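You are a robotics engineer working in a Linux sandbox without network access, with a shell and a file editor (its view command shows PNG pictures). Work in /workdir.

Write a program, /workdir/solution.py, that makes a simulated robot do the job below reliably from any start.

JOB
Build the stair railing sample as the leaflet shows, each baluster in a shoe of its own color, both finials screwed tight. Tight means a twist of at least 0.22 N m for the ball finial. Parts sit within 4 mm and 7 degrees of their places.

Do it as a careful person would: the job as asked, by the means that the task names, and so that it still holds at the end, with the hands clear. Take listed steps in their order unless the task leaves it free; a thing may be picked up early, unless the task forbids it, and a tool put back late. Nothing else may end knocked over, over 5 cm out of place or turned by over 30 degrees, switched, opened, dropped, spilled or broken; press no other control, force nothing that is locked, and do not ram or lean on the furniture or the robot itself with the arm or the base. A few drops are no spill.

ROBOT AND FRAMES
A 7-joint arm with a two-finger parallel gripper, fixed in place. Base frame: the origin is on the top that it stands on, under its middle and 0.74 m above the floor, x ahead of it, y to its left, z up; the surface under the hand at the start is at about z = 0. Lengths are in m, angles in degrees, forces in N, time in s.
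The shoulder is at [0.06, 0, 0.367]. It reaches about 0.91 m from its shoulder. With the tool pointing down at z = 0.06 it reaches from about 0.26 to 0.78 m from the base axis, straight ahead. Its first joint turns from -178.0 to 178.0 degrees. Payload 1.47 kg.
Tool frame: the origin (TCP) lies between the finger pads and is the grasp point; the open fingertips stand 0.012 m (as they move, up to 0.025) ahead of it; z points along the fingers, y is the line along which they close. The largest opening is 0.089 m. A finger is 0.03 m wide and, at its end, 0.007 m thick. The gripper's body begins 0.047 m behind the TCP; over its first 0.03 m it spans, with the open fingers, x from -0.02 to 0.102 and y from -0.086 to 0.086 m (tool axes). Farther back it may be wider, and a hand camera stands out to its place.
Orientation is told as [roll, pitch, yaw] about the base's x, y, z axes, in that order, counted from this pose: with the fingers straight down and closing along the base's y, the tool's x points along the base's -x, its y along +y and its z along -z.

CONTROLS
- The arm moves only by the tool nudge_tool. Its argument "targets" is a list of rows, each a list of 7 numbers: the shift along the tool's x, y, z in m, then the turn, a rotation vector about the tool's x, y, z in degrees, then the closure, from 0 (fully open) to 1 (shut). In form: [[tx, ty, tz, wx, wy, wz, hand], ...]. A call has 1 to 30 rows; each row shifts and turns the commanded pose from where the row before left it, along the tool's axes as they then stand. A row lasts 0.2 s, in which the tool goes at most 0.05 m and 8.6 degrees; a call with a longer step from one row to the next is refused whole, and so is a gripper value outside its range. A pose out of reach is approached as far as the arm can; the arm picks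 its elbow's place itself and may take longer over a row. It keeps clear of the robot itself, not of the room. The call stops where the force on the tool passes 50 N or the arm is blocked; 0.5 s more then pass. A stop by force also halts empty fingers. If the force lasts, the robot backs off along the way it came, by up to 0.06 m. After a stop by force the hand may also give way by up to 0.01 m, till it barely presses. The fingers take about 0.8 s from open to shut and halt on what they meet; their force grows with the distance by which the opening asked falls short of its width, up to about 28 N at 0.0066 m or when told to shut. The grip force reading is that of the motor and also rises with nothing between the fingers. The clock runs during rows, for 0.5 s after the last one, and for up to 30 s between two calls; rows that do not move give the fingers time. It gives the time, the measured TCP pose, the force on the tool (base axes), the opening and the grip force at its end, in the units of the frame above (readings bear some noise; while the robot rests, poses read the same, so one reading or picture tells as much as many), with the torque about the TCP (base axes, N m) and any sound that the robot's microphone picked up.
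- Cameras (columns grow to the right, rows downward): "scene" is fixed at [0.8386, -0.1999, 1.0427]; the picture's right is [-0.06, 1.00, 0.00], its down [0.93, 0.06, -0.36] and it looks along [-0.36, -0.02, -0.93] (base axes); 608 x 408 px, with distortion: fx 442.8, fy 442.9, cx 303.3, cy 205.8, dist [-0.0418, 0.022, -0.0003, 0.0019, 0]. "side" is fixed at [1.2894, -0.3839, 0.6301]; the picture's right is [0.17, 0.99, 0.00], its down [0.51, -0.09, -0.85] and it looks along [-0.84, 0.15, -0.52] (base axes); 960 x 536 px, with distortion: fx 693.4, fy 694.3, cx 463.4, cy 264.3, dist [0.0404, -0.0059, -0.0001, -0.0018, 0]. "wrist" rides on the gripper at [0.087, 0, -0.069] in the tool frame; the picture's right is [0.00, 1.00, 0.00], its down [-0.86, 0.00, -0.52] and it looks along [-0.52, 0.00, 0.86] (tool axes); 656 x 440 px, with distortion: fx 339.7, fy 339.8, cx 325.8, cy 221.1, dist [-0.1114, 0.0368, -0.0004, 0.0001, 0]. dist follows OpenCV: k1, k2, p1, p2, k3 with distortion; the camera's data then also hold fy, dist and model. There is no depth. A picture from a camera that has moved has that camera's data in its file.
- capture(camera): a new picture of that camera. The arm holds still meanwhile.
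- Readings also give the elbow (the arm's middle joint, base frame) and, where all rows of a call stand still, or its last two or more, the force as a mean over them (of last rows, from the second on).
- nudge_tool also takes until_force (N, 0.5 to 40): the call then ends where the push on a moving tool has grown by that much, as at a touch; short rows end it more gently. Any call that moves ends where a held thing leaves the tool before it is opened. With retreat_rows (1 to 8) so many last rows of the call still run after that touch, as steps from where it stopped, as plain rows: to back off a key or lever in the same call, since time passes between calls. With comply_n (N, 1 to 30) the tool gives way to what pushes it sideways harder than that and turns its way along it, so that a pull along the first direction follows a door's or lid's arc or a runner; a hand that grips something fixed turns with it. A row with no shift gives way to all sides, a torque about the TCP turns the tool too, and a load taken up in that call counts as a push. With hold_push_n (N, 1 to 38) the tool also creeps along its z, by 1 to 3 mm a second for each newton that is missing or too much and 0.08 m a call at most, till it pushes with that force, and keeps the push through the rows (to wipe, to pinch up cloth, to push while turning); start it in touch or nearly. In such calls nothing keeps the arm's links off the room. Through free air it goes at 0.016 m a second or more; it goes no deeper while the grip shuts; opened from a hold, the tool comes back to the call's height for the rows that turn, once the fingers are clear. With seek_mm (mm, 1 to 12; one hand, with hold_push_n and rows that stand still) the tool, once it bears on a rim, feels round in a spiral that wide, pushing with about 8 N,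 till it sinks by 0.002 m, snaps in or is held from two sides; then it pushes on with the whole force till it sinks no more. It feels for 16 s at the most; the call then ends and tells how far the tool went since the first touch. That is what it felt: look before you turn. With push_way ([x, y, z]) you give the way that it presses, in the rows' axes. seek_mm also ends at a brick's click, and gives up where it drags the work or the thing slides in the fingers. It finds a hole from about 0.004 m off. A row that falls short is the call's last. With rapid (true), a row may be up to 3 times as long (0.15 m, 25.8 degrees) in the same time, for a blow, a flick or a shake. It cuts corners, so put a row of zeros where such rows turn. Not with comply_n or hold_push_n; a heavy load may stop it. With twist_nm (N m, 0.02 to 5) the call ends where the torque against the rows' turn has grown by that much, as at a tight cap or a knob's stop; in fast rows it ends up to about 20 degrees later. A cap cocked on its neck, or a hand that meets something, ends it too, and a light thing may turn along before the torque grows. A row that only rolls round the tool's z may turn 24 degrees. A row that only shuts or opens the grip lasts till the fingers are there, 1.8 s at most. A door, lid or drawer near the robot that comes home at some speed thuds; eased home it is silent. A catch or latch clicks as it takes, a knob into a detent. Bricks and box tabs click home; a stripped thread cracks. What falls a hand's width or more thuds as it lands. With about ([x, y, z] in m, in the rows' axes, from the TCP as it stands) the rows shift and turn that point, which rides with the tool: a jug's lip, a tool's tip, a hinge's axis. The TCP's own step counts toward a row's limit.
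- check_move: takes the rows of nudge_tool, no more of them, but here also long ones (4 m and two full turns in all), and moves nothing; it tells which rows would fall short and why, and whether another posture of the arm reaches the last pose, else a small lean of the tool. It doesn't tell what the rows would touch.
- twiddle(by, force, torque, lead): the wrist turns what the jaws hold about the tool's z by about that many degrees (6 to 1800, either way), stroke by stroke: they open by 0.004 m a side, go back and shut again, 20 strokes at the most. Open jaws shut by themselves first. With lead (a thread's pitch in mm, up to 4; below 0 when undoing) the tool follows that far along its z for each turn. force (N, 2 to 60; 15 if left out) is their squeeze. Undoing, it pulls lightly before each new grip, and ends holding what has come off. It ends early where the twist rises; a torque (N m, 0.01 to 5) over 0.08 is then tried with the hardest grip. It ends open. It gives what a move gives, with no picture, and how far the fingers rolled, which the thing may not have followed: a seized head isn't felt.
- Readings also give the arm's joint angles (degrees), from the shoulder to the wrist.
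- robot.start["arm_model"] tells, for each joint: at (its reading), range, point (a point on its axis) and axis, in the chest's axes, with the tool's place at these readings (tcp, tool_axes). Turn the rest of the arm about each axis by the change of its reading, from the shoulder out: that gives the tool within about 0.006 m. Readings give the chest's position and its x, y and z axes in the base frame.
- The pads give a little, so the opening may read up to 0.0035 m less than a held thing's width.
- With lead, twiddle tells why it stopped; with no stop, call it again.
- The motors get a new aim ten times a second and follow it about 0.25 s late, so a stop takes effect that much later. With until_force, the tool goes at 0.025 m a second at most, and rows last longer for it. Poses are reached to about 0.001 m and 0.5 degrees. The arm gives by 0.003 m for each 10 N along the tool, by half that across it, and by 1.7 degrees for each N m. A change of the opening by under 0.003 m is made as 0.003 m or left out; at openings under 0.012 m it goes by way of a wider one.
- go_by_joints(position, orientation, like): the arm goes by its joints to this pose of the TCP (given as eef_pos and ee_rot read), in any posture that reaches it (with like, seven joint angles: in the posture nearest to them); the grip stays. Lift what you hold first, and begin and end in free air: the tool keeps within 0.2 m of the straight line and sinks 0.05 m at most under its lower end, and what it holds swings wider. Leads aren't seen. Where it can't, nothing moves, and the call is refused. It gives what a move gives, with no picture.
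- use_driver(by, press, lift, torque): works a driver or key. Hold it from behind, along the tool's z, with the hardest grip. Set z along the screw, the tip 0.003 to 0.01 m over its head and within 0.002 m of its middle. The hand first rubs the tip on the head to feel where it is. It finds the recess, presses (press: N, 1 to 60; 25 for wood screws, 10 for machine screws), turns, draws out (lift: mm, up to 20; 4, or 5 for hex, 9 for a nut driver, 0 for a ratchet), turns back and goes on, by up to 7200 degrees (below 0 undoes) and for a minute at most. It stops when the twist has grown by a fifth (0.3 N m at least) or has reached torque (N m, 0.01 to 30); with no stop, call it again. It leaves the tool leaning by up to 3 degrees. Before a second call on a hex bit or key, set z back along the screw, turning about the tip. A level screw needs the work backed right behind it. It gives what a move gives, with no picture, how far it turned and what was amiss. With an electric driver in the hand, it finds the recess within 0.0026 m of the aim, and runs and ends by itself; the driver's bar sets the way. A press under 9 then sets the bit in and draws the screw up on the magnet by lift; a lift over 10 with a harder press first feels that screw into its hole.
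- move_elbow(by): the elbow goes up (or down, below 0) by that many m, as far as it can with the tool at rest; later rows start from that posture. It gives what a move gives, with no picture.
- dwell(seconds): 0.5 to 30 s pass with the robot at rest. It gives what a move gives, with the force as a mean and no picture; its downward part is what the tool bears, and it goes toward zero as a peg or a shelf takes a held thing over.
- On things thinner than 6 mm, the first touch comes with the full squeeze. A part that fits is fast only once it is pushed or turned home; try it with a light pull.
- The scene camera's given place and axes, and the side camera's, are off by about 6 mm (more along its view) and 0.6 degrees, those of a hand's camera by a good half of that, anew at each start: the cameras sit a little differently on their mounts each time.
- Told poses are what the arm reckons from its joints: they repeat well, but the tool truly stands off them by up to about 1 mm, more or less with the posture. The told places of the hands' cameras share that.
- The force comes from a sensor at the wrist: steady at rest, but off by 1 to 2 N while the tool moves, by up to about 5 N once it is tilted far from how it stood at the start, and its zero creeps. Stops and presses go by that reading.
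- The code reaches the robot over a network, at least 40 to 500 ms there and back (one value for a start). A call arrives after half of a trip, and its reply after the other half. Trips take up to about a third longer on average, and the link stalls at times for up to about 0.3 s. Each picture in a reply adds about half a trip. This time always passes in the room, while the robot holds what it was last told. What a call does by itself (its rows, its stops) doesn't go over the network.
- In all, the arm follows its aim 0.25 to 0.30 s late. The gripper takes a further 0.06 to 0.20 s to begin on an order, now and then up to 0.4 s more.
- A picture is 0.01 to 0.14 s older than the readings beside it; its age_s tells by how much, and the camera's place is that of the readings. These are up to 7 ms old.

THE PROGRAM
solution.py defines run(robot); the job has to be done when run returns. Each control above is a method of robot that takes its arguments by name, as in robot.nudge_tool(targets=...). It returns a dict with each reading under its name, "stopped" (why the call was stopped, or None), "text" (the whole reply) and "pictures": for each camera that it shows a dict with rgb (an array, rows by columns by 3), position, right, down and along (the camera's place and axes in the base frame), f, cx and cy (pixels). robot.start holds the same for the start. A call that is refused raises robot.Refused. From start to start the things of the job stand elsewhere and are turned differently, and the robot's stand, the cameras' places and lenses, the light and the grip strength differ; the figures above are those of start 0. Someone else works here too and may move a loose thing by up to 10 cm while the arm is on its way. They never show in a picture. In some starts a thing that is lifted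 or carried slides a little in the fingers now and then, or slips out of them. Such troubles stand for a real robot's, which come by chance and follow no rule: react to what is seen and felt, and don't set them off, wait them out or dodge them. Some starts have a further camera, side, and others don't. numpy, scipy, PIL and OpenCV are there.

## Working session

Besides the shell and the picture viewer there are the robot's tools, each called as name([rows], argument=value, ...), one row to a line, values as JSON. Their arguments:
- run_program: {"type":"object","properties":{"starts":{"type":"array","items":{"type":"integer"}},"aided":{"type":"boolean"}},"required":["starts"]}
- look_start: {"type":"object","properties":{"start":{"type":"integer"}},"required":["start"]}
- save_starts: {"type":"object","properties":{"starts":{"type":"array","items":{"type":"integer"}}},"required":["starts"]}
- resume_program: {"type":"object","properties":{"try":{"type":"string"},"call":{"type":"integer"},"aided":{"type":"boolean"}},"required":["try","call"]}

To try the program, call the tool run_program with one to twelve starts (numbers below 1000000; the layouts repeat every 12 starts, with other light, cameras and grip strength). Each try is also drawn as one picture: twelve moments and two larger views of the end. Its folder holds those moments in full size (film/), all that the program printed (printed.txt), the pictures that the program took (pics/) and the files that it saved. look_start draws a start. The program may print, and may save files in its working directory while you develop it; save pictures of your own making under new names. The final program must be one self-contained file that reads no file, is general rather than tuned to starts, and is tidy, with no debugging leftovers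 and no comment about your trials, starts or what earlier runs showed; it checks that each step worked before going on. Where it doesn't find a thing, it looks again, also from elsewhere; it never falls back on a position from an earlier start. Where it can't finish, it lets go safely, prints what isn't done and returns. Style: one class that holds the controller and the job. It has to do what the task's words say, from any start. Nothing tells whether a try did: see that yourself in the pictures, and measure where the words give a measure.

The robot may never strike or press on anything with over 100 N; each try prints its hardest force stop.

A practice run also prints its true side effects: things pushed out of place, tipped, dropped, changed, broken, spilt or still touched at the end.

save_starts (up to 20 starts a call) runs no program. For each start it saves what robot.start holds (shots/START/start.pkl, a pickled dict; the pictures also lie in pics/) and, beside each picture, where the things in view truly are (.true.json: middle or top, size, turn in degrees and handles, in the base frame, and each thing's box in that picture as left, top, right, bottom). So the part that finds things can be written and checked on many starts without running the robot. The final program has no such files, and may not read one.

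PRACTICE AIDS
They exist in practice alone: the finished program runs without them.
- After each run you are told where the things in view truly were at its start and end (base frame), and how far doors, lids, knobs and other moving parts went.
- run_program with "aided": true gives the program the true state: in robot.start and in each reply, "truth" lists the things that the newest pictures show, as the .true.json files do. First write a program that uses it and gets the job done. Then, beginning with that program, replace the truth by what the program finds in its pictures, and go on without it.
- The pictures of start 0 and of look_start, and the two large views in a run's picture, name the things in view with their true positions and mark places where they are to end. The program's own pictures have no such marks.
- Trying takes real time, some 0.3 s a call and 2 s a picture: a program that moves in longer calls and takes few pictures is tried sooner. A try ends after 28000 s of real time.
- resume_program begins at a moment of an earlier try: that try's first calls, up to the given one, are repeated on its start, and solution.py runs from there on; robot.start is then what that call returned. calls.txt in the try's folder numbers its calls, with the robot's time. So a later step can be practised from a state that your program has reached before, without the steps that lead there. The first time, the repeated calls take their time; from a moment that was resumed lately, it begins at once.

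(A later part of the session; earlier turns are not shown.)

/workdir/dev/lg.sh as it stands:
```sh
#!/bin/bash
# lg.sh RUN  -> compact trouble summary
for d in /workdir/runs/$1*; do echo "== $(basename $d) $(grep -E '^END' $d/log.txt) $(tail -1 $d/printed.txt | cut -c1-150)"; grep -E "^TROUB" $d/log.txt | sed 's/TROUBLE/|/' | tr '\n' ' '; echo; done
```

```bash
cd /workdir/dev; bash lg.sh 031 | cut -c1-1500; cat at.sh
```

```text
== 031_start35 END cpu 1112 Not done: the rail is not built in; the first finial is not 
| the arm was stopped on its way #483 | the rail is not where it was #535 | the rail is not to be found #635 | the rail is not to be found #714 | the rail is not where it was #771 | the rail is not where it was #829 | the rail is not to be found #901 | the rail is not to be found #976 | the rail is not where it was #1031 | the rail is not to be found #1097 
== 031_start51 END cpu 337 Not done: the second finial is not built in; the baluster re
| the arm was stopped on its way #50 | the arm was stopped while lifting the gold shoe #128 | the arm was stopped on its way #717 | there is no grip on the second finial #730 | there is no grip on the second finial #754 | there is no grip on the second finial #784 | there is no grip on the second finial #798 | there is no grip on the second finial #817 | there is no grip on the second finial #830 | there is no grip on the second finial #843 | there is no grip on the second finial #853 | there is no grip on the second finial #870 
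== 031_start53 END cpu 259 Not done: the first finial is not built in; the second finia
| the first finial is not where it was #490 | there is no grip on the first finial #504 | there is no grip on the first finial #522 | there is no grip on the first finial #535 | there is no grip on the first finial #555 | there is no grip on the first finial #570 | there is no grip on the first finial #588 | there is no grip on the first finial #609 | there is no grip on the first finial #628 | there is no grip on the first finial #644 
== 031_start56 END cpu 178 The railing is built.
| the arm was stopped on its way #661 
== 031_start57 END cpu 153 The railing is built.
| the first finial is not where it was #549 | the arm was stopped on its way #663 
== 031_start58 END cpu 668 Not done: the gold shoe is not built in; the gold bar is not
| the arm fell short #486 | the arm fell short #502 | the gold bar did not go into its place #852 | the gold bar did not go into its place #876 | the gold bar did not go into its place #977 | the gold bar did not go into its place #1003 | the gold bar did not go into its place #1100 | the gold bar did not go into its place #1121 | the gold shoe does not show in its place #1186 | the gold shoe is not to be found #1229 | the gold shoe is not to be found #1284 | the gold shoe is not to be found #1329 | the gold shoe is not to be found #1371 | there is no grip on the gold shoe #1598 | there is no grip on the gold shoe #1799 | there is no grip on the gold shoe #1999 | there is no grip on the gold shoe #2191 | there is no grip on the gold shoe #2372 
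#!/bin/bash
# at.sh RUN CALL before after [width]
f=/workdir/runs/$1/log.txt; n=$(grep -nE "#$2( |$)" $f | head -1 | cut -d: -f1); sed -n "$((n-$3)),$((n+$4))p" $f | grep -v "TEXT stopped in row" | sed -E 's/ M\[[^]]*\]//; s/, /,/g; s/  +/ /g' | cut -c1-${5:-130}
```

```bash
cd /workdir/dev; bash at.sh 031_start35 483 12 50 | grep -v "nud t\|go_ t" ; bash at.sh 031_start35 483 3 1
```

```text
 pic 82
 TRUEHOLD rail [-0.6 0.6 0. ] tilt 0 est 0 yaw -175.00 est -175
* gripped [-1.1 -0.4 0.3 1.7 1.7 2.8] [-0.6 -0.1 1.3 0. 4.5 0.6]
 pic 83
 TRUEHOLD rail [-1.6 0.9 0.7] tilt 0 est 0 yaw -175.00 est -175
* hold 1.65 [-0.7 -0.1 0.4 0. -6.2 0.4]
 TEXT heard: thud | stopped in row 3: the held thing left the tool; the commanded pose is now the measured one
TROUBLE the arm was stopped on its way #483
 pic 84
 OFF rail [ -36.6 104.8 -188. ] tilt 90
 pic 85
* on place rail [ 518. 909.9 1000. ] [-0.5 -0.5 1.1 2.2 -9. 3.5]
* guess rail 0.56 [514.1 268.6 0. ]
 pic 86
* close rail 0.78 [478. 249.9 30. ]
 pic 87
* guess rail 0.64 [461.9 249.8 30. ]
 TEXT POSTURE OFF [-11. 0. 11. -0. 0. 0. -0.]
 pic 88
* close rail 0.73 [423.8 239.9 30. ]
 pic 89
* guess rail 0.58 [491.8 272.5 30. ]
 pic 90
* close rail 0.81 [437.3 233.7 30. ]
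 pic 91
* guess rail 0.58 [508. 266.7 0. ]
 pic 92
* close rail 0.55 [488.8 223.1 30. ]
 TEXT POSTURE OFF [-11. 0. 11. -0. -1. -0. 1.]
 pic 93
 TRUEHOLD rail [-1.6 0.9 0.7] tilt 0 est 0 yaw -175.00 est -175
* hold 1.65 [-0.7 -0.1 0.4 0. -6.2 0.4]
 #482 nud t770 p[0.4009,0.3128,0.1509] r[0.1,-0.1,-175.0] F[-0.5,0.8,-3.0] op0.0480 
 #483 nud t772 p[0.41,0.2877,0.1857] r[-0.1,0.2,-174.7] F[-0.7,0.7,-0.3] op0.0136 stopped in row 3: the held thing left the tool; 
 TEXT heard: thud | stopped in row 3: the held thing left the tool; the commanded pose is now the measured one
```

View /workdir/runs/031_start35/film.png

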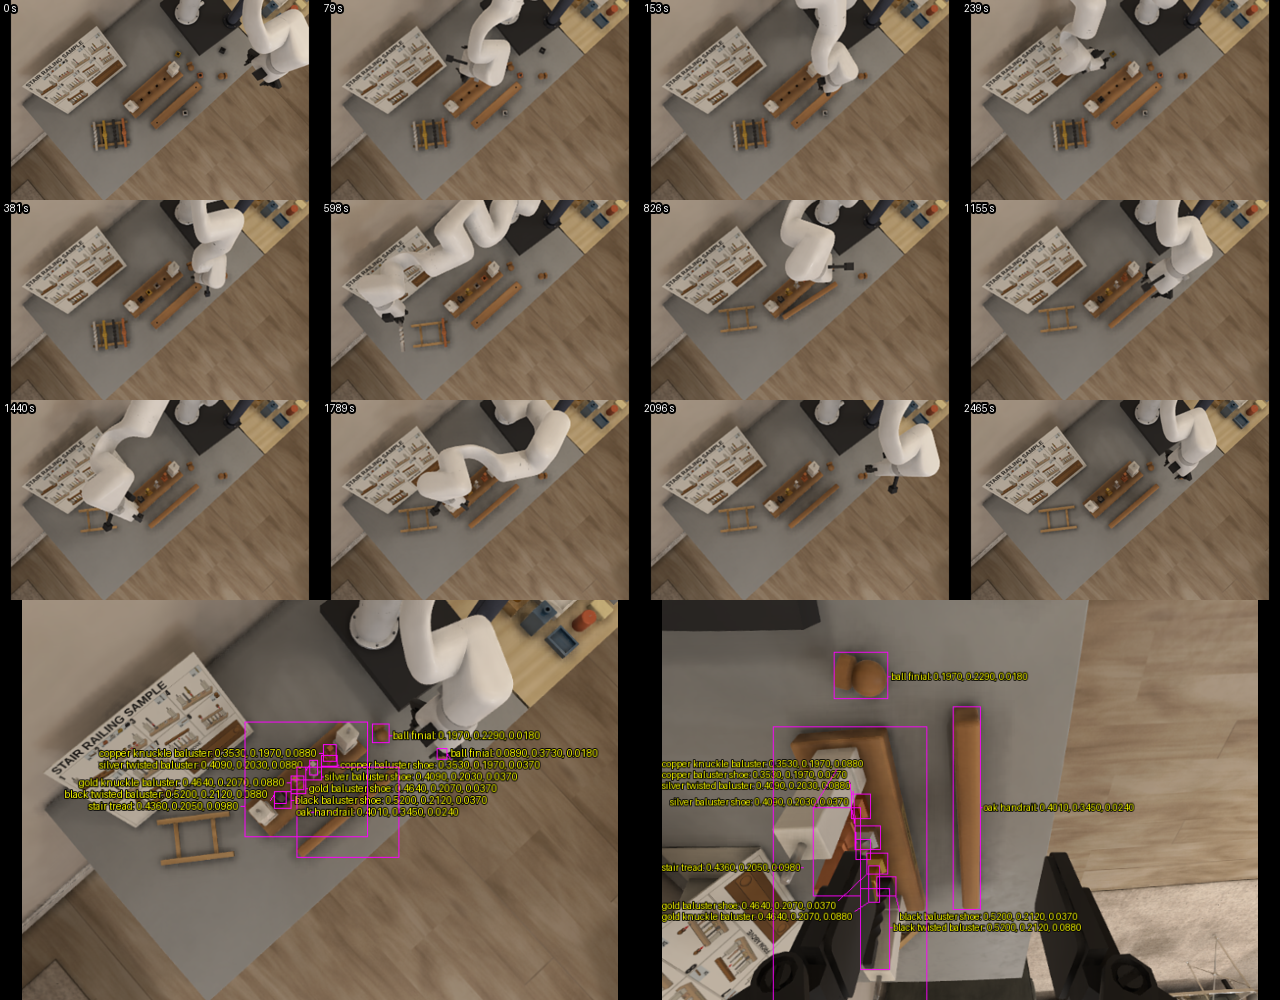

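```bash
cd /workdir/dev; bash at.sh 031_start51 50 2 1; bash at.sh 031_start51 128 2 1; bash at.sh 031_start51 717 9 30 | grep -v "go_ t"; bash at.sh 031_start56 661 2 1;  bash at.sh 031_start57 663 2 1; cat sl.py
```

```text
 TRUEHOLD black shoe [ 0.6 -0.3 -0.1] tilt 0 est 0 yaw 135.00 est 135
* hold 0.54 [ 0.1 0.4 0.3 -0.3 0.9 0.6]
 #50 nud t144 p[0.4443,0.0865,0.1285] r[-0.4,-15.9,120.1] F[0.6,0.0,0.4] op0.0000 stopped in row 6: the held thing left the tool; 
 TEXT heard: thud | stopped in row 6: the held thing left the tool; the commanded pose is now the measured one
 TRUEHOLD gold shoe [0.1 0. 0. ] tilt 0 est 0 yaw 160.00 est 70
* gripped [ 0.1 -0.2 -0.3 1.7 -1.7 1.3] [-0.3 0.1 0.5 0.7 -1.1 -0.7]
 #128 nud t287 p[0.331,0.1987,0.1065] r[-0.3,0.1,-109.7] F[0.6,-0.1,0.1] op0.0000 stopped in row 9: the held thing left the tool; 
 pic 112
 TRUEHOLD second finial [0.5 0.8 0.4] tilt 88 est 88 yaw 95.00 est 5
* gripped [-0.2 1. -0.2 2.1 -0. -2.9] [-0.2 0.5 0.5 -2.2 20.8 1.6]
 #713 nud t1519 p[0.224,0.0673,0.0436] r[-0.1,53.0,-84.8] F[1.3,0.4,0.6] op0.0356 
 pic 113
 TRUEHOLD second finial [-11.1 0.6 9.4] tilt 88 est 88 yaw 95.00 est 5
* hold 0.49 [-0.1 -0.4 -0.2 -0.7 2.2 0.5]
 #715 nud t1530 p[0.2325,0.0669,0.0953] r[-11.5,57.1,-96.0] F[1.2,0.4,1.1] op0.0356 
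 #716 nud t1534 p[0.2385,-0.0143,0.1024] r[-34.0,41.1,-142.1] F[1.6,0.6,0.8] op0.0356 
 #717 nud t1535 p[0.2352,-0.0187,0.1188] r[-38.5,41.7,-138.3] F[1.3,0.5,0.9] op0.0024 stopped in row 4: the held thing left the to
TROUBLE the arm was stopped on its way #717
 #718 nud t1537 p[0.2354,-0.0188,0.1187] r[-38.5,41.7,-138.4] F[1.4,0.2,1.2] op0.0000 
 #719 nud t1538 p[0.2354,-0.0188,0.1187] r[-38.5,41.7,-138.4] F[1.6,0.4,1.2] op0.0160 
 #722 nud t1544 p[0.3189,-0.2044,0.2879] r[-38.1,57.9,-162.0] F[1.4,0.4,0.9] op0.0160 
 pic 114
 OFF second finial [ 209. -191.3 -9. ] tilt 0
 #725 nud t1548 p[0.3649,-0.1037,0.3607] r[-1.2,16.8,-65.3] F[1.2,0.1,1.2] op0.0160 
 pic 115
* on place second finial [312.4 984.6 0. ] [0.6 2.3 2.9 0.9 0.2 0. ]
* guess second finial 1.12 [143. 39.6 17. ]
 #729 nud t1559 p[0.2582,0.0287,0.0933] r[14.0,73.9,18.6] F[0.9,0.3,2.0] op0.0160 
 pic 116
* close second finial 1.43 [138.2 41.8 17. ]
INSTALL second finial call 730 cpu 190
TROUBLE there is no grip on the second finial #730
 #731 nud t1564 p[0.2582,0.0287,0.0933] r[14.0,73.9,18.6] F[1.1,0.3,2.3] op0.0160 
 #733 nud t1568 p[0.4114,-0.0925,0.3303] r[-22.2,10.7,-87.6] F[0.7,0.2,1.2] op0.0160 
 pic 117
 #737 nud t1576 p[0.4114,-0.0254,0.3185] r[37.2,36.7,123.9] F[0.9,-0.2,0.9] op0.0160 
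 pic 118
* on place second finial [ 68.2 984.6 0. ] [ 1.7 -0.7 0. 0.1 0. 0. ]
 #659 nud t1268 p[0.5352,0.0476,0.2789] r[-22.1,8.5,148.0] F[-0.3,-0.5,-0.4] op0.0352 
 #660 go_ t1269 p[0.5361,0.0469,0.2795] r[-22.0,8.6,147.5] F[0.0,-1.1,-0.1] op0.0352 
 #661 nud t1270 p[0.5241,0.0796,0.3164] r[-27.8,7.9,148.9] F[-0.3,-0.7,-0.1] op0.0056 stopped in row 5: the held thing left the to
 TEXT heard: thud | stopped in row 5: the held thing left the tool; the commanded pose is now the measured one
 #661 nud t1332 p[0.3155,-0.1273,0.0604] r[-23.3,-20.7,156.6] F[0.1,0.8,-0.8] op0.0344 
 #662 go_ t1334 p[0.3156,-0.1271,0.0603] r[-23.5,-21.1,156.7] F[0.3,0.5,-0.7] op0.0344 
 #663 nud t1337 p[0.3101,-0.1675,0.0617] r[-13.4,-29.7,139.6] F[0.0,0.6,-0.3] op0.0004 stopped in row 9: the held thing left the t
import glob,re,sys
for d in sorted(sum([glob.glob('/workdir/runs/%s*'%a) for a in sys.argv[1:]],[])):
    try: L=open(d+'/log.txt').read().split('\n')
    except: continue
    name=None;g=0;out=[];t0=0;p0=None
    for i,l in enumerate(L):
        if l.startswith('* grip '): name=' '.join(l.split()[2:4])
        m=re.search(r' t(\d+) p(\[[^]]*\])',l)
        if m: t,p=int(m[1]),eval(m[2])
        if l.startswith('* gripped'): g+=1;t0=t;p0=p
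        if 'held thing left' in l and m: out.append('%s grasp%d +%ds d%.2f z%.2f %s'%(name,g,t-t0,sum((a-b)**2 for a,b in zip(p,p0 or p))**.5,p[2],l.split()[0]))
    if out: print(d.split('/')[-1],g,out)
```

View /workdir/runs/031_start53/film.png

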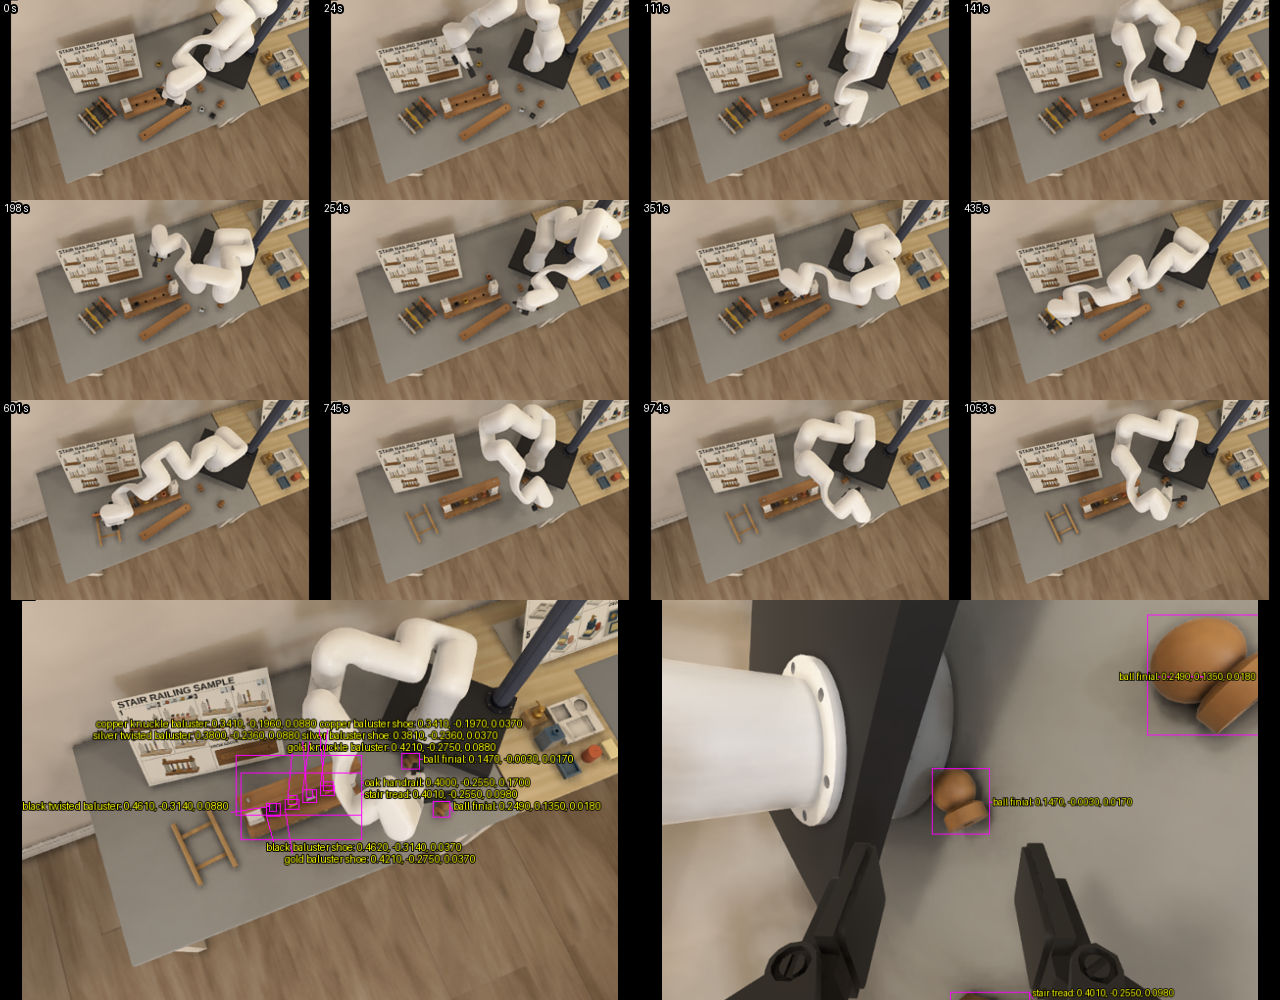

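```bash
cd /workdir/dev; python3 sl.py 01 02 03; grep -nE "INSTALL|short|sits|OFF|slide" ../runs/031_start58/log.txt | grep -v POSTURE| head -50 | cut -c1-120
```

```text
022_start19 15 ['black shoe grasp1 +2s d0.06 z0.09 #63']
022_start21 7 ['black shoe grasp1 +2s d0.05 z0.09 #48', 'black shoe grasp2 +3s d0.07 z0.11 #70']
022_start23 9 ['black shoe grasp1 +1s d0.05 z0.08 #49', 'silver shoe grasp4 +2s d0.06 z0.09 #145']
023_start23 11 ['first finial grasp11 +6s d0.16 z0.18 #474']
024_start10 13 ['black shoe grasp2 +6s d0.15 z0.14 #114', 'first finial grasp13 +15s d0.32 z0.11 #657']
024_start21 20 ['black shoe grasp1 +10s d0.15 z0.18 #53', 'black shoe grasp2 +41s d0.51 z0.10 #94', 'copper shoe grasp8 +2s d0.04 z0.07 #330']
024_start23 2 ['gold shoe grasp2 +9s d0.28 z0.24 #96']
024_start6 14 ['copper bar grasp9 +119s d0.28 z0.05 #591']
025_start23 15 ['first finial grasp11 +3s d0.05 z0.08 #524', 'second finial grasp15 +2s d0.05 z0.27 #687']
025_start27 14 ['second finial grasp14 +3s d0.05 z0.27 #718']
025_start32 15 ['second finial grasp12 +2s d0.02 z0.06 #674']
028_start35 2 ['gold shoe grasp2 +61s d0.25 z0.17 #430']
031_start35 10 ['rail 6.09 grasp10 +7s d0.17 z0.19 #483']
031_start51 14 ['black shoe grasp1 +7s d0.10 z0.13 #50', 'gold shoe grasp3 +4s d0.07 z0.11 #128', 'second finial grasp14 +19s d0.13 z0.12 #717']
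031_start56 16 ['second finial grasp14 +38s d0.35 z0.32 #661']
031_start57 15 ['second finial grasp13 +37s d0.32 z0.06 #663']
22:  OFF tread [-7.9 -0.8  0. ] tilt 0
87:  OFF silver shoe [ 3.6 -1.9  0. ] tilt 0
132:* slide tread [  22.2  -36.6    0.     0.     0.  -418.9] 3.38
152:  OFF tread [ 1.9 -6.3  0. ] tilt 0
154:INSTALL black shoe call 112 cpu 106
261:* short -0.34
266:* sits black shoe 1.34 0.93 [  1.4   1.4  -1.  -11.1  -2.2 -11.9]
267:INSTALL gold shoe call 194 cpu 114
316:* short -1.86
320:  OFF gold shoe [ 0.6 -3.4  3. ] tilt 0
322:* sits gold shoe 1.85 0.99 [ 1.2 -4.9  0.4  2.2 -1.6  5.7]
328:* sits gold shoe 1.35 1.00 [ 0.4 -3.1 -0.3  7.1 -1.9 -5.5]
329:INSTALL silver shoe call 235 cpu 117
339:  OFF gold shoe [ 4.6 -4.2  3. ] tilt 0
393:* short -0.38
397:  OFF tread [-3.8  2.3  0. ] tilt 0
399:* sits silver shoe 1.19 0.93 [ 2.5 -1.1 -0.3  9.4 -1.7  5.9]
400:INSTALL copper shoe call 286 cpu 121
409:  OFF gold shoe [ 2.6 -2.1  3. ] tilt 0
410:  OFF silver shoe [ 2.8 -0.2  3. ] tilt 0
666:     TEXT out of reach, approached as far as the arm can: row 11 (row 11: the arm would meet the robot's body; short
675:     TEXT out of reach, approached as far as the arm can: row 1 (row 1: the arm would meet the robot's body; short b
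677:     TEXT out of reach, approached as far as the arm can: row 1 (row 1: the arm would meet the robot's body; short b
679:     TEXT out of reach, approached as far as the arm can: row 1 (row 1: the arm would meet the robot's body; short b
680:TROUBLE the arm fell short #486
682:INSTALL copper shoe call 487 cpu 147
698:     TEXT out of reach, approached as far as the arm can: row 1 (row 1: the arm would meet the robot's body; short b
700:     TEXT out of reach, approached as far as the arm can: row 1 (row 1: the arm would meet the robot's body; short b
702:     TEXT out of reach, approached as far as the arm can: row 1 (row 1: the arm would meet the robot's body; short b
703:TROUBLE the arm fell short #502
739:* sits silver shoe 0.00 0.00 [ 0. -0.  0.  0.  0.  0.]
744:* sits silver shoe 1.54 0.99 [ 2.6 -1.8 -0.2  1.9  0.9 19.8]
747:* sits gold shoe 1.80 0.99 [ 1.5 -5.  -0.5  2.1  2.8 11.2]
752:* sits gold shoe 0.93 1.00 [ 0.7 -2.2  0.2  1.9  3.2  1.5]
754:  OFF black shoe [ 4.1 -1.6  2. ] tilt 7
755:  OFF gold shoe [ 7.1 -4.5  3. ] tilt 0
756:  OFF silver shoe [ 7.1 -2.3  3. ] tilt 0
758:* sits black shoe 1.25 1.00 [-0.8 -2.8  0.  -4.2 -4.8 -5.1]
759:INSTALL copper shoe call 538 cpu 151
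1050:* short -0.61
1055:* sits copper shoe 1.65 0.99 [-1.  -1.6  0.7 -3.  -2.9  3. ]
1056:INSTALL black bar call 750 cpu 177
1125:* short 1.38
1130:* sits black bar 1.41 0.81 [  0.8  -1.2   0.7  -0.8  -5.3 -11. ]
1131:INSTALL gold bar call 807 cpu 178
1139:  OFF black shoe [ 3.7 -2.  -0. ] tilt 0
1140:  OFF gold shoe [ 8.6 -6.5  3. ] tilt 0
1141:  OFF silver shoe [ 8.4 -4.1  3. ] tilt 0
1142:  OFF black bar [ 3.7 -2.  -0. ] tilt 0
1177:  OFF tread [ 4.5 -1.8 -0. ] tilt 0
```

```bash
cd /workdir/dev; sed -n '132,154p;240,330p' ../runs/031_start58/log.txt | grep -v "go_ t"| sed -E 's/ M\[[^]]*\]//; s/, /,/g; s/  +/ /g' | cut -c1-135
```

```text
* slide tread [ 22.2 -36.6 0. 0. 0. -418.9] 3.38
 #98 nud t243 p[0.2369,-0.1248,0.1253] r[0.0,-59.8,139.4] F[0.4,-0.5,-0.4] op0.0556 
 #99 nud t245 p[0.2264,-0.1172,0.1185] r[-0.1,-60.2,139.7] F[0.6,-0.6,-0.2] op0.0556 
 pic 22
* seen tread 1.05 0.62 [ 1. 6.3 0. 0. 0. -6.4]
 #101 nud t247 p[0.2004,-0.0932,0.0998] r[0.6,-60.0,138.6] F[0.4,-0.7,-0.4] op0.0556 
 #102 nud t248 p[0.2004,-0.0929,0.1007] r[-0.2,-60.0,139.3] F[0.3,-0.8,-0.3] op0.0556 
 #103 nud t250 p[0.1844,-0.0783,0.088] r[-0.2,-60.0,139.4] F[0.4,-0.7,-0.4] op0.0556 {'until_force': 6} 
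 #104 nud t251 p[0.1844,-0.0786,0.0881] r[-0.2,-60.0,139.4] F[0.5,-0.7,-0.5] op0.0556 
 #105 nud t253 p[0.1833,-0.0806,0.0883] r[0.4,-59.9,139.0] F[-2.7,-6.5,-0.4] op0.0400 
 #106 nud t258 p[0.2568,-0.1332,0.0861] r[-0.5,-60.1,117.2] F[-5.2,-0.8,-0.4] op0.0416 {'until_force': 25} 
 #107 nud t259 p[0.2572,-0.1343,0.0859] r[-0.5,-60.0,117.0] F[-2.7,-1.8,-1.2] op0.0416 
 #108 nud t260 p[0.2585,-0.134,0.0873] r[-0.2,-60.1,115.6] F[0.3,-0.4,-0.2] op0.0564 
 #109 nud t263 p[0.2866,-0.1933,0.1253] r[-0.2,-60.1,115.6] F[0.1,-0.3,-0.4] op0.0564 
 #111 nud t266 p[0.0738,-0.3308,0.3223] r[17.6,2.3,32.1] F[0.0,-0.4,-0.2] op0.0564 
 pic 23
 OFF tread [ 1.9 -6.3 0. ] tilt 0
* guess tread 1.41 [ 126.8 -191.2 0. ]
INSTALL black shoe call 112 cpu 106
 #179 nud t368 p[0.0764,-0.2237,0.1376] r[-0.3,-7.5,-149.1] F[-0.4,-0.4,-0.4] op0.0300 
 pic 33
 TRUEHOLD black shoe [-0.7 2.1 -3.6] tilt 0 est 1 yaw 31.00 est 121
* hold 1.11 [ 0. -0.6 0.5 -0.3 -21.3 -0.9]
 #181 nud t371 p[0.0732,-0.2261,0.108] r[-0.1,-8.2,-148.6] F[-0.4,-0.3,-0.2] op0.0300 
 #182 nud t372 p[0.072,-0.2259,0.1082] r[-0.1,-8.2,-149.1] F[-0.3,-0.5,-0.1] op0.0300 
 #183 nud t373 p[0.0729,-0.226,0.1081] r[0.1,-7.7,-149.1] F[-0.3,-0.6,-0.3] op0.0300 
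 pic 34
 TRUEHOLD black shoe [ 0. 1.9 -3.2] tilt 0 est 0 yaw 31.00 est 121
* hold 1.45 [ -0.1 -0.5 1. -0.3 -20.7 -0.5]
 #185 nud t376 p[0.0693,-0.2273,0.0776] r[-0.2,-8.1,-149.3] F[-0.4,-0.4,-0.2] op0.0300 
 #186 nud t377 p[0.0694,-0.2283,0.0776] r[-0.2,-8.1,-148.8] F[-0.3,-0.4,-0.1] op0.0300 
 #187 nud t378 p[0.069,-0.228,0.0784] r[-0.2,-8.1,-148.8] F[-0.4,-0.5,-0.2] op0.0300 
 pic 35
 TRUEHOLD black shoe [ 0. 1.9 -3.8] tilt 0 est 0 yaw 31.00 est 121
* hold 0.86 [ -0. -0.3 0.6 -0.6 -13.8 -0.6]
* seen tread 1.39 0.33 [ 2. 3. 0. 0. 0. -7.9]
 #189 nud t380 p[0.0689,-0.2267,0.0684] r[0.5,-7.8,-149.4] F[-0.5,-0.5,-0.3] op0.0300 
 #190 nud t382 p[0.0689,-0.228,0.0695] r[-0.2,-8.0,-149.3] F[-0.4,-0.5,-0.3] op0.0300 
 #191 nud t384 p[0.0687,-0.2279,0.0628] r[-0.2,-8.0,-149.3] F[-0.5,-0.3,0.5] op0.0300 {'until_force': 5} stopped in row 4: the force on
 TEXT stopped in row 4: the force on the tool changed by as much as was asked; the commanded pose now lies on the row's line,as far alo
* short -0.34
 #192 nud t385 p[0.0687,-0.228,0.0627] r[-0.2,-8.0,-149.3] F[-0.3,-0.5,0.0] op0.0381 
 #193 nud t388 p[0.0782,-0.2227,0.137] r[-0.2,-8.0,-149.3] F[-0.3,-0.6,0.1] op0.0381 
 pic 36
* seen tread 1.67 0.32 [2.1 4.2 0. 0. 0. 4.6]
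* sits black shoe 1.34 0.93 [ 1.4 1.4 -1. -11.1 -2.2 -11.9]
INSTALL gold shoe call 194 cpu 114
* grip gold shoe 9.97 -16.00
 #195 nud t391 p[0.0783,-0.2227,0.1368] r[-0.2,-8.0,-149.3] F[-0.4,-0.5,0.0] op0.0459 
 #198 nud t398 p[0.3943,-0.0505,0.1058] r[-0.1,-15.9,169.0] F[-0.3,-0.6,-0.1] op0.0459 
 #199 nud t400 p[0.3903,-0.0508,0.0922] r[0.0,-16.3,169.5] F[-0.3,-0.6,0.1] op0.0459 
 pic 37
* seen gold shoe 1.81 0.99 [ 1. -4.1 0. 0. 0. -1.6]
 #201 nud t402 p[0.3837,-0.0484,0.0582] r[-0.1,-15.9,169.1] F[-0.2,-0.6,0.1] op0.0459 
 #202 nud t403 p[0.3849,-0.0482,0.0584] r[-0.1,-15.9,169.1] F[-0.4,-0.5,0.3] op0.0459 
 #203 nud t405 p[0.3782,-0.0474,0.0336] r[0.3,-15.8,169.0] F[-0.3,-0.7,0.0] op0.0459 {'until_force': 6} 
 #204 nud t406 p[0.3783,-0.0473,0.0338] r[0.3,-15.8,169.0] F[-0.2,-0.6,0.0] op0.0459 
 #205 nud t408 p[0.3783,-0.0472,0.0338] r[0.3,-15.8,169.0] F[-0.3,-0.6,0.2] op0.0300 
 pic 38
 TRUEHOLD gold shoe [-3.2 0.3 0.9] tilt 0 est 0 yaw -101.00 est 79
* gripped [-0.4 -0.2 -0.2 4.8 -3.5 -1.4] [-1.8 -0.1 3.2 -0. -0.6 -1.4]
 #207 nud t411 p[0.3945,-0.0499,0.1066] r[0.3,-15.8,169.0] F[-0.3,-0.6,-0.2] op0.0300 
 pic 39
 TRUEHOLD gold shoe [-0.6 0.5 -2.8] tilt 0 est 0 yaw -101.00 est 79
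* hold 1.69 [ -0.9 0. 0.9 0.4 -11.6 -1.1]
 #209 nud t415 p[0.3771,-0.1114,0.1139] r[0.2,-15.8,157.2] F[-0.3,-0.3,-0.2] op0.0300 
 #210 nud t418 p[0.3021,-0.1701,0.1219] r[0.3,-15.6,144.8] F[-0.1,-0.6,-0.3] op0.0300 
 #211 nud t420 p[0.215,-0.2256,0.129] r[0.1,-15.0,132.9] F[-0.4,-0.6,-0.2] op0.0300 
 #212 nud t423 p[0.1126,-0.2215,0.1379] r[0.2,-15.2,120.5] F[-0.2,-0.5,-0.2] op0.0300 
 #214 nud t425 p[0.1127,-0.2217,0.1367] r[0.2,-15.2,120.5] F[-0.4,-0.5,-0.2] op0.0300 
 #215 nud t427 p[0.1128,-0.2228,0.1373] r[-0.2,-15.0,121.2] F[-0.2,-0.5,-0.2] op0.0300 
 #216 nud t428 p[0.1128,-0.2227,0.1371] r[0.2,-15.2,120.6] F[-0.4,-0.5,-0.2] op0.0300 
 #217 nud t429 p[0.1124,-0.2217,0.1373] r[0.2,-15.2,120.5] F[-0.3,-0.5,-0.2] op0.0300 
 pic 40
 TRUEHOLD gold shoe [-0.3 -0.2 -3.8] tilt 1 est 0 yaw -150.00 est 31
* hold 0.51 [ 0.4 -0.3 0.2 0.2 -7.1 -1.2]
 #219 nud t432 p[0.1085,-0.2158,0.1071] r[-0.2,-15.0,121.2] F[-0.3,-0.6,-0.2] op0.0300 
 #220 nud t433 p[0.1093,-0.2157,0.1083] r[0.0,-15.1,120.8] F[-0.5,-0.6,-0.1] op0.0300 
 #221 nud t434 p[0.1083,-0.2157,0.1082] r[0.0,-15.1,120.8] F[-0.3,-0.6,-0.1] op0.0300 
 pic 41
 TRUEHOLD gold shoe [ 0.8 0.3 -3.1] tilt 1 est 0 yaw -150.00 est 31
* hold 0.48 [-0. -0. 0.4 0.5 -2. -1. ]
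 #223 nud t437 p[0.1049,-0.2086,0.0789] r[0.0,-15.1,120.8] F[-0.3,-0.6,-0.1] op0.0300 
 pic 42
 TRUEHOLD gold shoe [-0.3 0.4 -3.1] tilt 1 est 0 yaw -150.00 est 31
* hold 3.53 [-2.6 -0.8 2.5 0.2 27.7 -0.9]
 #225 nud t439 p[0.1051,-0.2117,0.0808] r[0.4,-16.4,120.6] F[-0.5,-0.6,-0.2] op0.0300 
 #226 nud t440 p[0.1059,-0.2116,0.0807] r[0.1,-16.9,120.7] F[-0.3,-0.5,-0.2] op0.0300 
* seen tread 1.06 0.42 [ 3.1 -1.8 0. 0. 0. 2.3]
 #227 nud t442 p[0.1093,-0.212,0.0712] r[0.1,-16.8,120.7] F[-0.4,-0.5,-0.1] op0.0300 
 #228 nud t443 p[0.1092,-0.2121,0.0638] r[0.1,-16.8,120.7] F[-0.3,-0.7,0.3] op0.0300 {'until_force': 5} stopped in row 3: the force on 
 TEXT stopped in row 3: the force on the tool changed by as much as was asked; the commanded pose now lies on the row's line,as far alo
* short -1.86
 #229 nud t445 p[0.1092,-0.2121,0.0638] r[0.1,-16.8,120.7] F[-0.4,-0.6,0.2] op0.0381 
 #230 nud t447 p[0.1198,-0.2304,0.1358] r[0.1,-16.7,120.7] F[-0.3,-0.6,0.1] op0.0381 
 pic 43
 OFF gold shoe [ 0.6 -3.4 3. ] tilt 0
* seen tread 1.27 0.56 [ 0.2 1.5 0. 0. 0. -7.8]
* sits gold shoe 1.85 0.99 [ 1.2 -4.9 0.4 2.2 -1.6 5.7]
 #234 nud t454 p[0.1309,-0.2683,0.1676] r[25.8,23.4,10.7] F[-0.2,-0.6,0.1] op0.0381 
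 pic 44
* seen tread 1.33 0.42 [-3.2 1.1 0. 0. 0. 5.8]
* sits gold shoe 1.35 1.00 [ 0.4 -3.1 -0.3 7.1 -1.9 -5.5]
INSTALL silver shoe call 235 cpu 117
* grip silver shoe 10.97 -16.00
```

```bash
cd /workdir/dev; grep -H "calibrated" ../runs/0{25,27,31}*/log.txt | cut -c9-100; sed -n '1,40p' ../runs/031_start58/log.txt | grep -v "go_ t\|nud t"| cut -c1-120; cat show.py
```

```text
025_start10/log.txt:* calibrated [-3.4 -5.1 -6.3  1.   3.5  2.4] 1.46
025_start23/log.txt:* calibrated [-0.8  2.1  5.2 -1.9 -5.7  1.5] 1.66
025_start24/log.txt:* calibrated [ 1.6 -0.4 -7.5 -3.5 -0.4 -1. ] 1.56
025_start26/log.txt:* calibrated [1.1 2.  2.3 0.3 2.7 2.2] 1.56
025_start27/log.txt:* calibrated [ 1.4  0.1 -0.9  0.8  6.  -2.2] 1.45
025_start28/log.txt:* calibrated [ 2.6 -2.3 -3.8  0.4 -1.8 -0.9] 1.49
025_start29/log.txt:* calibrated [ 1.5 -2.5 -4.5  1.8  2.5 -1.6] 1.56
025_start31/log.txt:* calibrated [ 2.7  1.9  5.2  4.6  0.4 -3.8] 1.66
025_start32/log.txt:* calibrated [-0.3 -3.9  1.6  1.4 -0.2 -1.2] 1.52
031_start35/log.txt:* calibrated [ 1.  -2.2  4.3  2.1  4.9 -4.8] 1.53
031_start51/log.txt:* calibrated [ 0.9 -1.5 -0.7  2.9 -1.3 -2.7] 1.60
031_start53/log.txt:* calibrated [ 4.  -0.1  6.8 -2.1  0.3 -0.6] 1.58
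031_start56/log.txt:* calibrated [ 2.1 -3.4  3.8  3.2  6.4 -6.5] 1.58
031_start57/log.txt:* calibrated [-3.2 -4.8 -3.2  3.6  1.   3.8] 1.52
031_start58/log.txt:* calibrated [  4.6  -3.6  -3.4 -10.2   2.3  -1.3] 0.83
  pic 0
* guess leaflet 1.60 [-372.2 -249.2    0. ]
  pic 1
  pic 2
  pic 3
* guess tread 0.94 [  82.9 -187.8    0. ]
  pic 4
* close tread 1.24 [  89.9 -180.2    0. ]
  pic 5
  OFF tread [-7.9 -0.8  0. ] tilt 0
  pic 6
  pic 7
  pic 8
* calibrated [  4.6  -3.6  -3.4 -10.2   2.3  -1.3] 0.83
  pic 9
from w import *
import sys
# show.py run idx[:crop] ...
run=sys.argv[1];L=getlog(run);ims=[]
for a in sys.argv[2:]:
    k,*c=a.split(':');l=L[int(k)];v=make_view(l['p'],handblock(l['tool'],l['opening'],.002),l['mount'],l['cast'])
    x,y,w=map(int,c[0].split(',')) if c else (0,0,656);z=720/w;im=zoomed(l['p']['rgb'],z)
    th=dict(l['things'])
    if l['held']: th[l['held']]=l['tool']@l['hold']
    if len(c)<2:
        for n,F in th.items():
            if kind_of(n) in SHAPES and n not in('table','leaflet'): draw(v,n,F,im,z,(255,0,255) if n==l['held'] else (0,255,0),solids_of({m:G for m,G in th.items() if m not in(n,'table')}))
    im=im[int(y*z):,int(x*z):][:482,:720];ims.append(np.pad(im,((0,482-im.shape[0]),(0,720-im.shape[1]),(0,0))))
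if len(ims)%2 and len(ims)>1: ims.append(ims[0]*0)
save('a.png',np.vstack([np.hstack(ims[i:i+2]) for i in range(0,len(ims),2)]))grep: ../runs/027*/log.txt: No such file or directory
```

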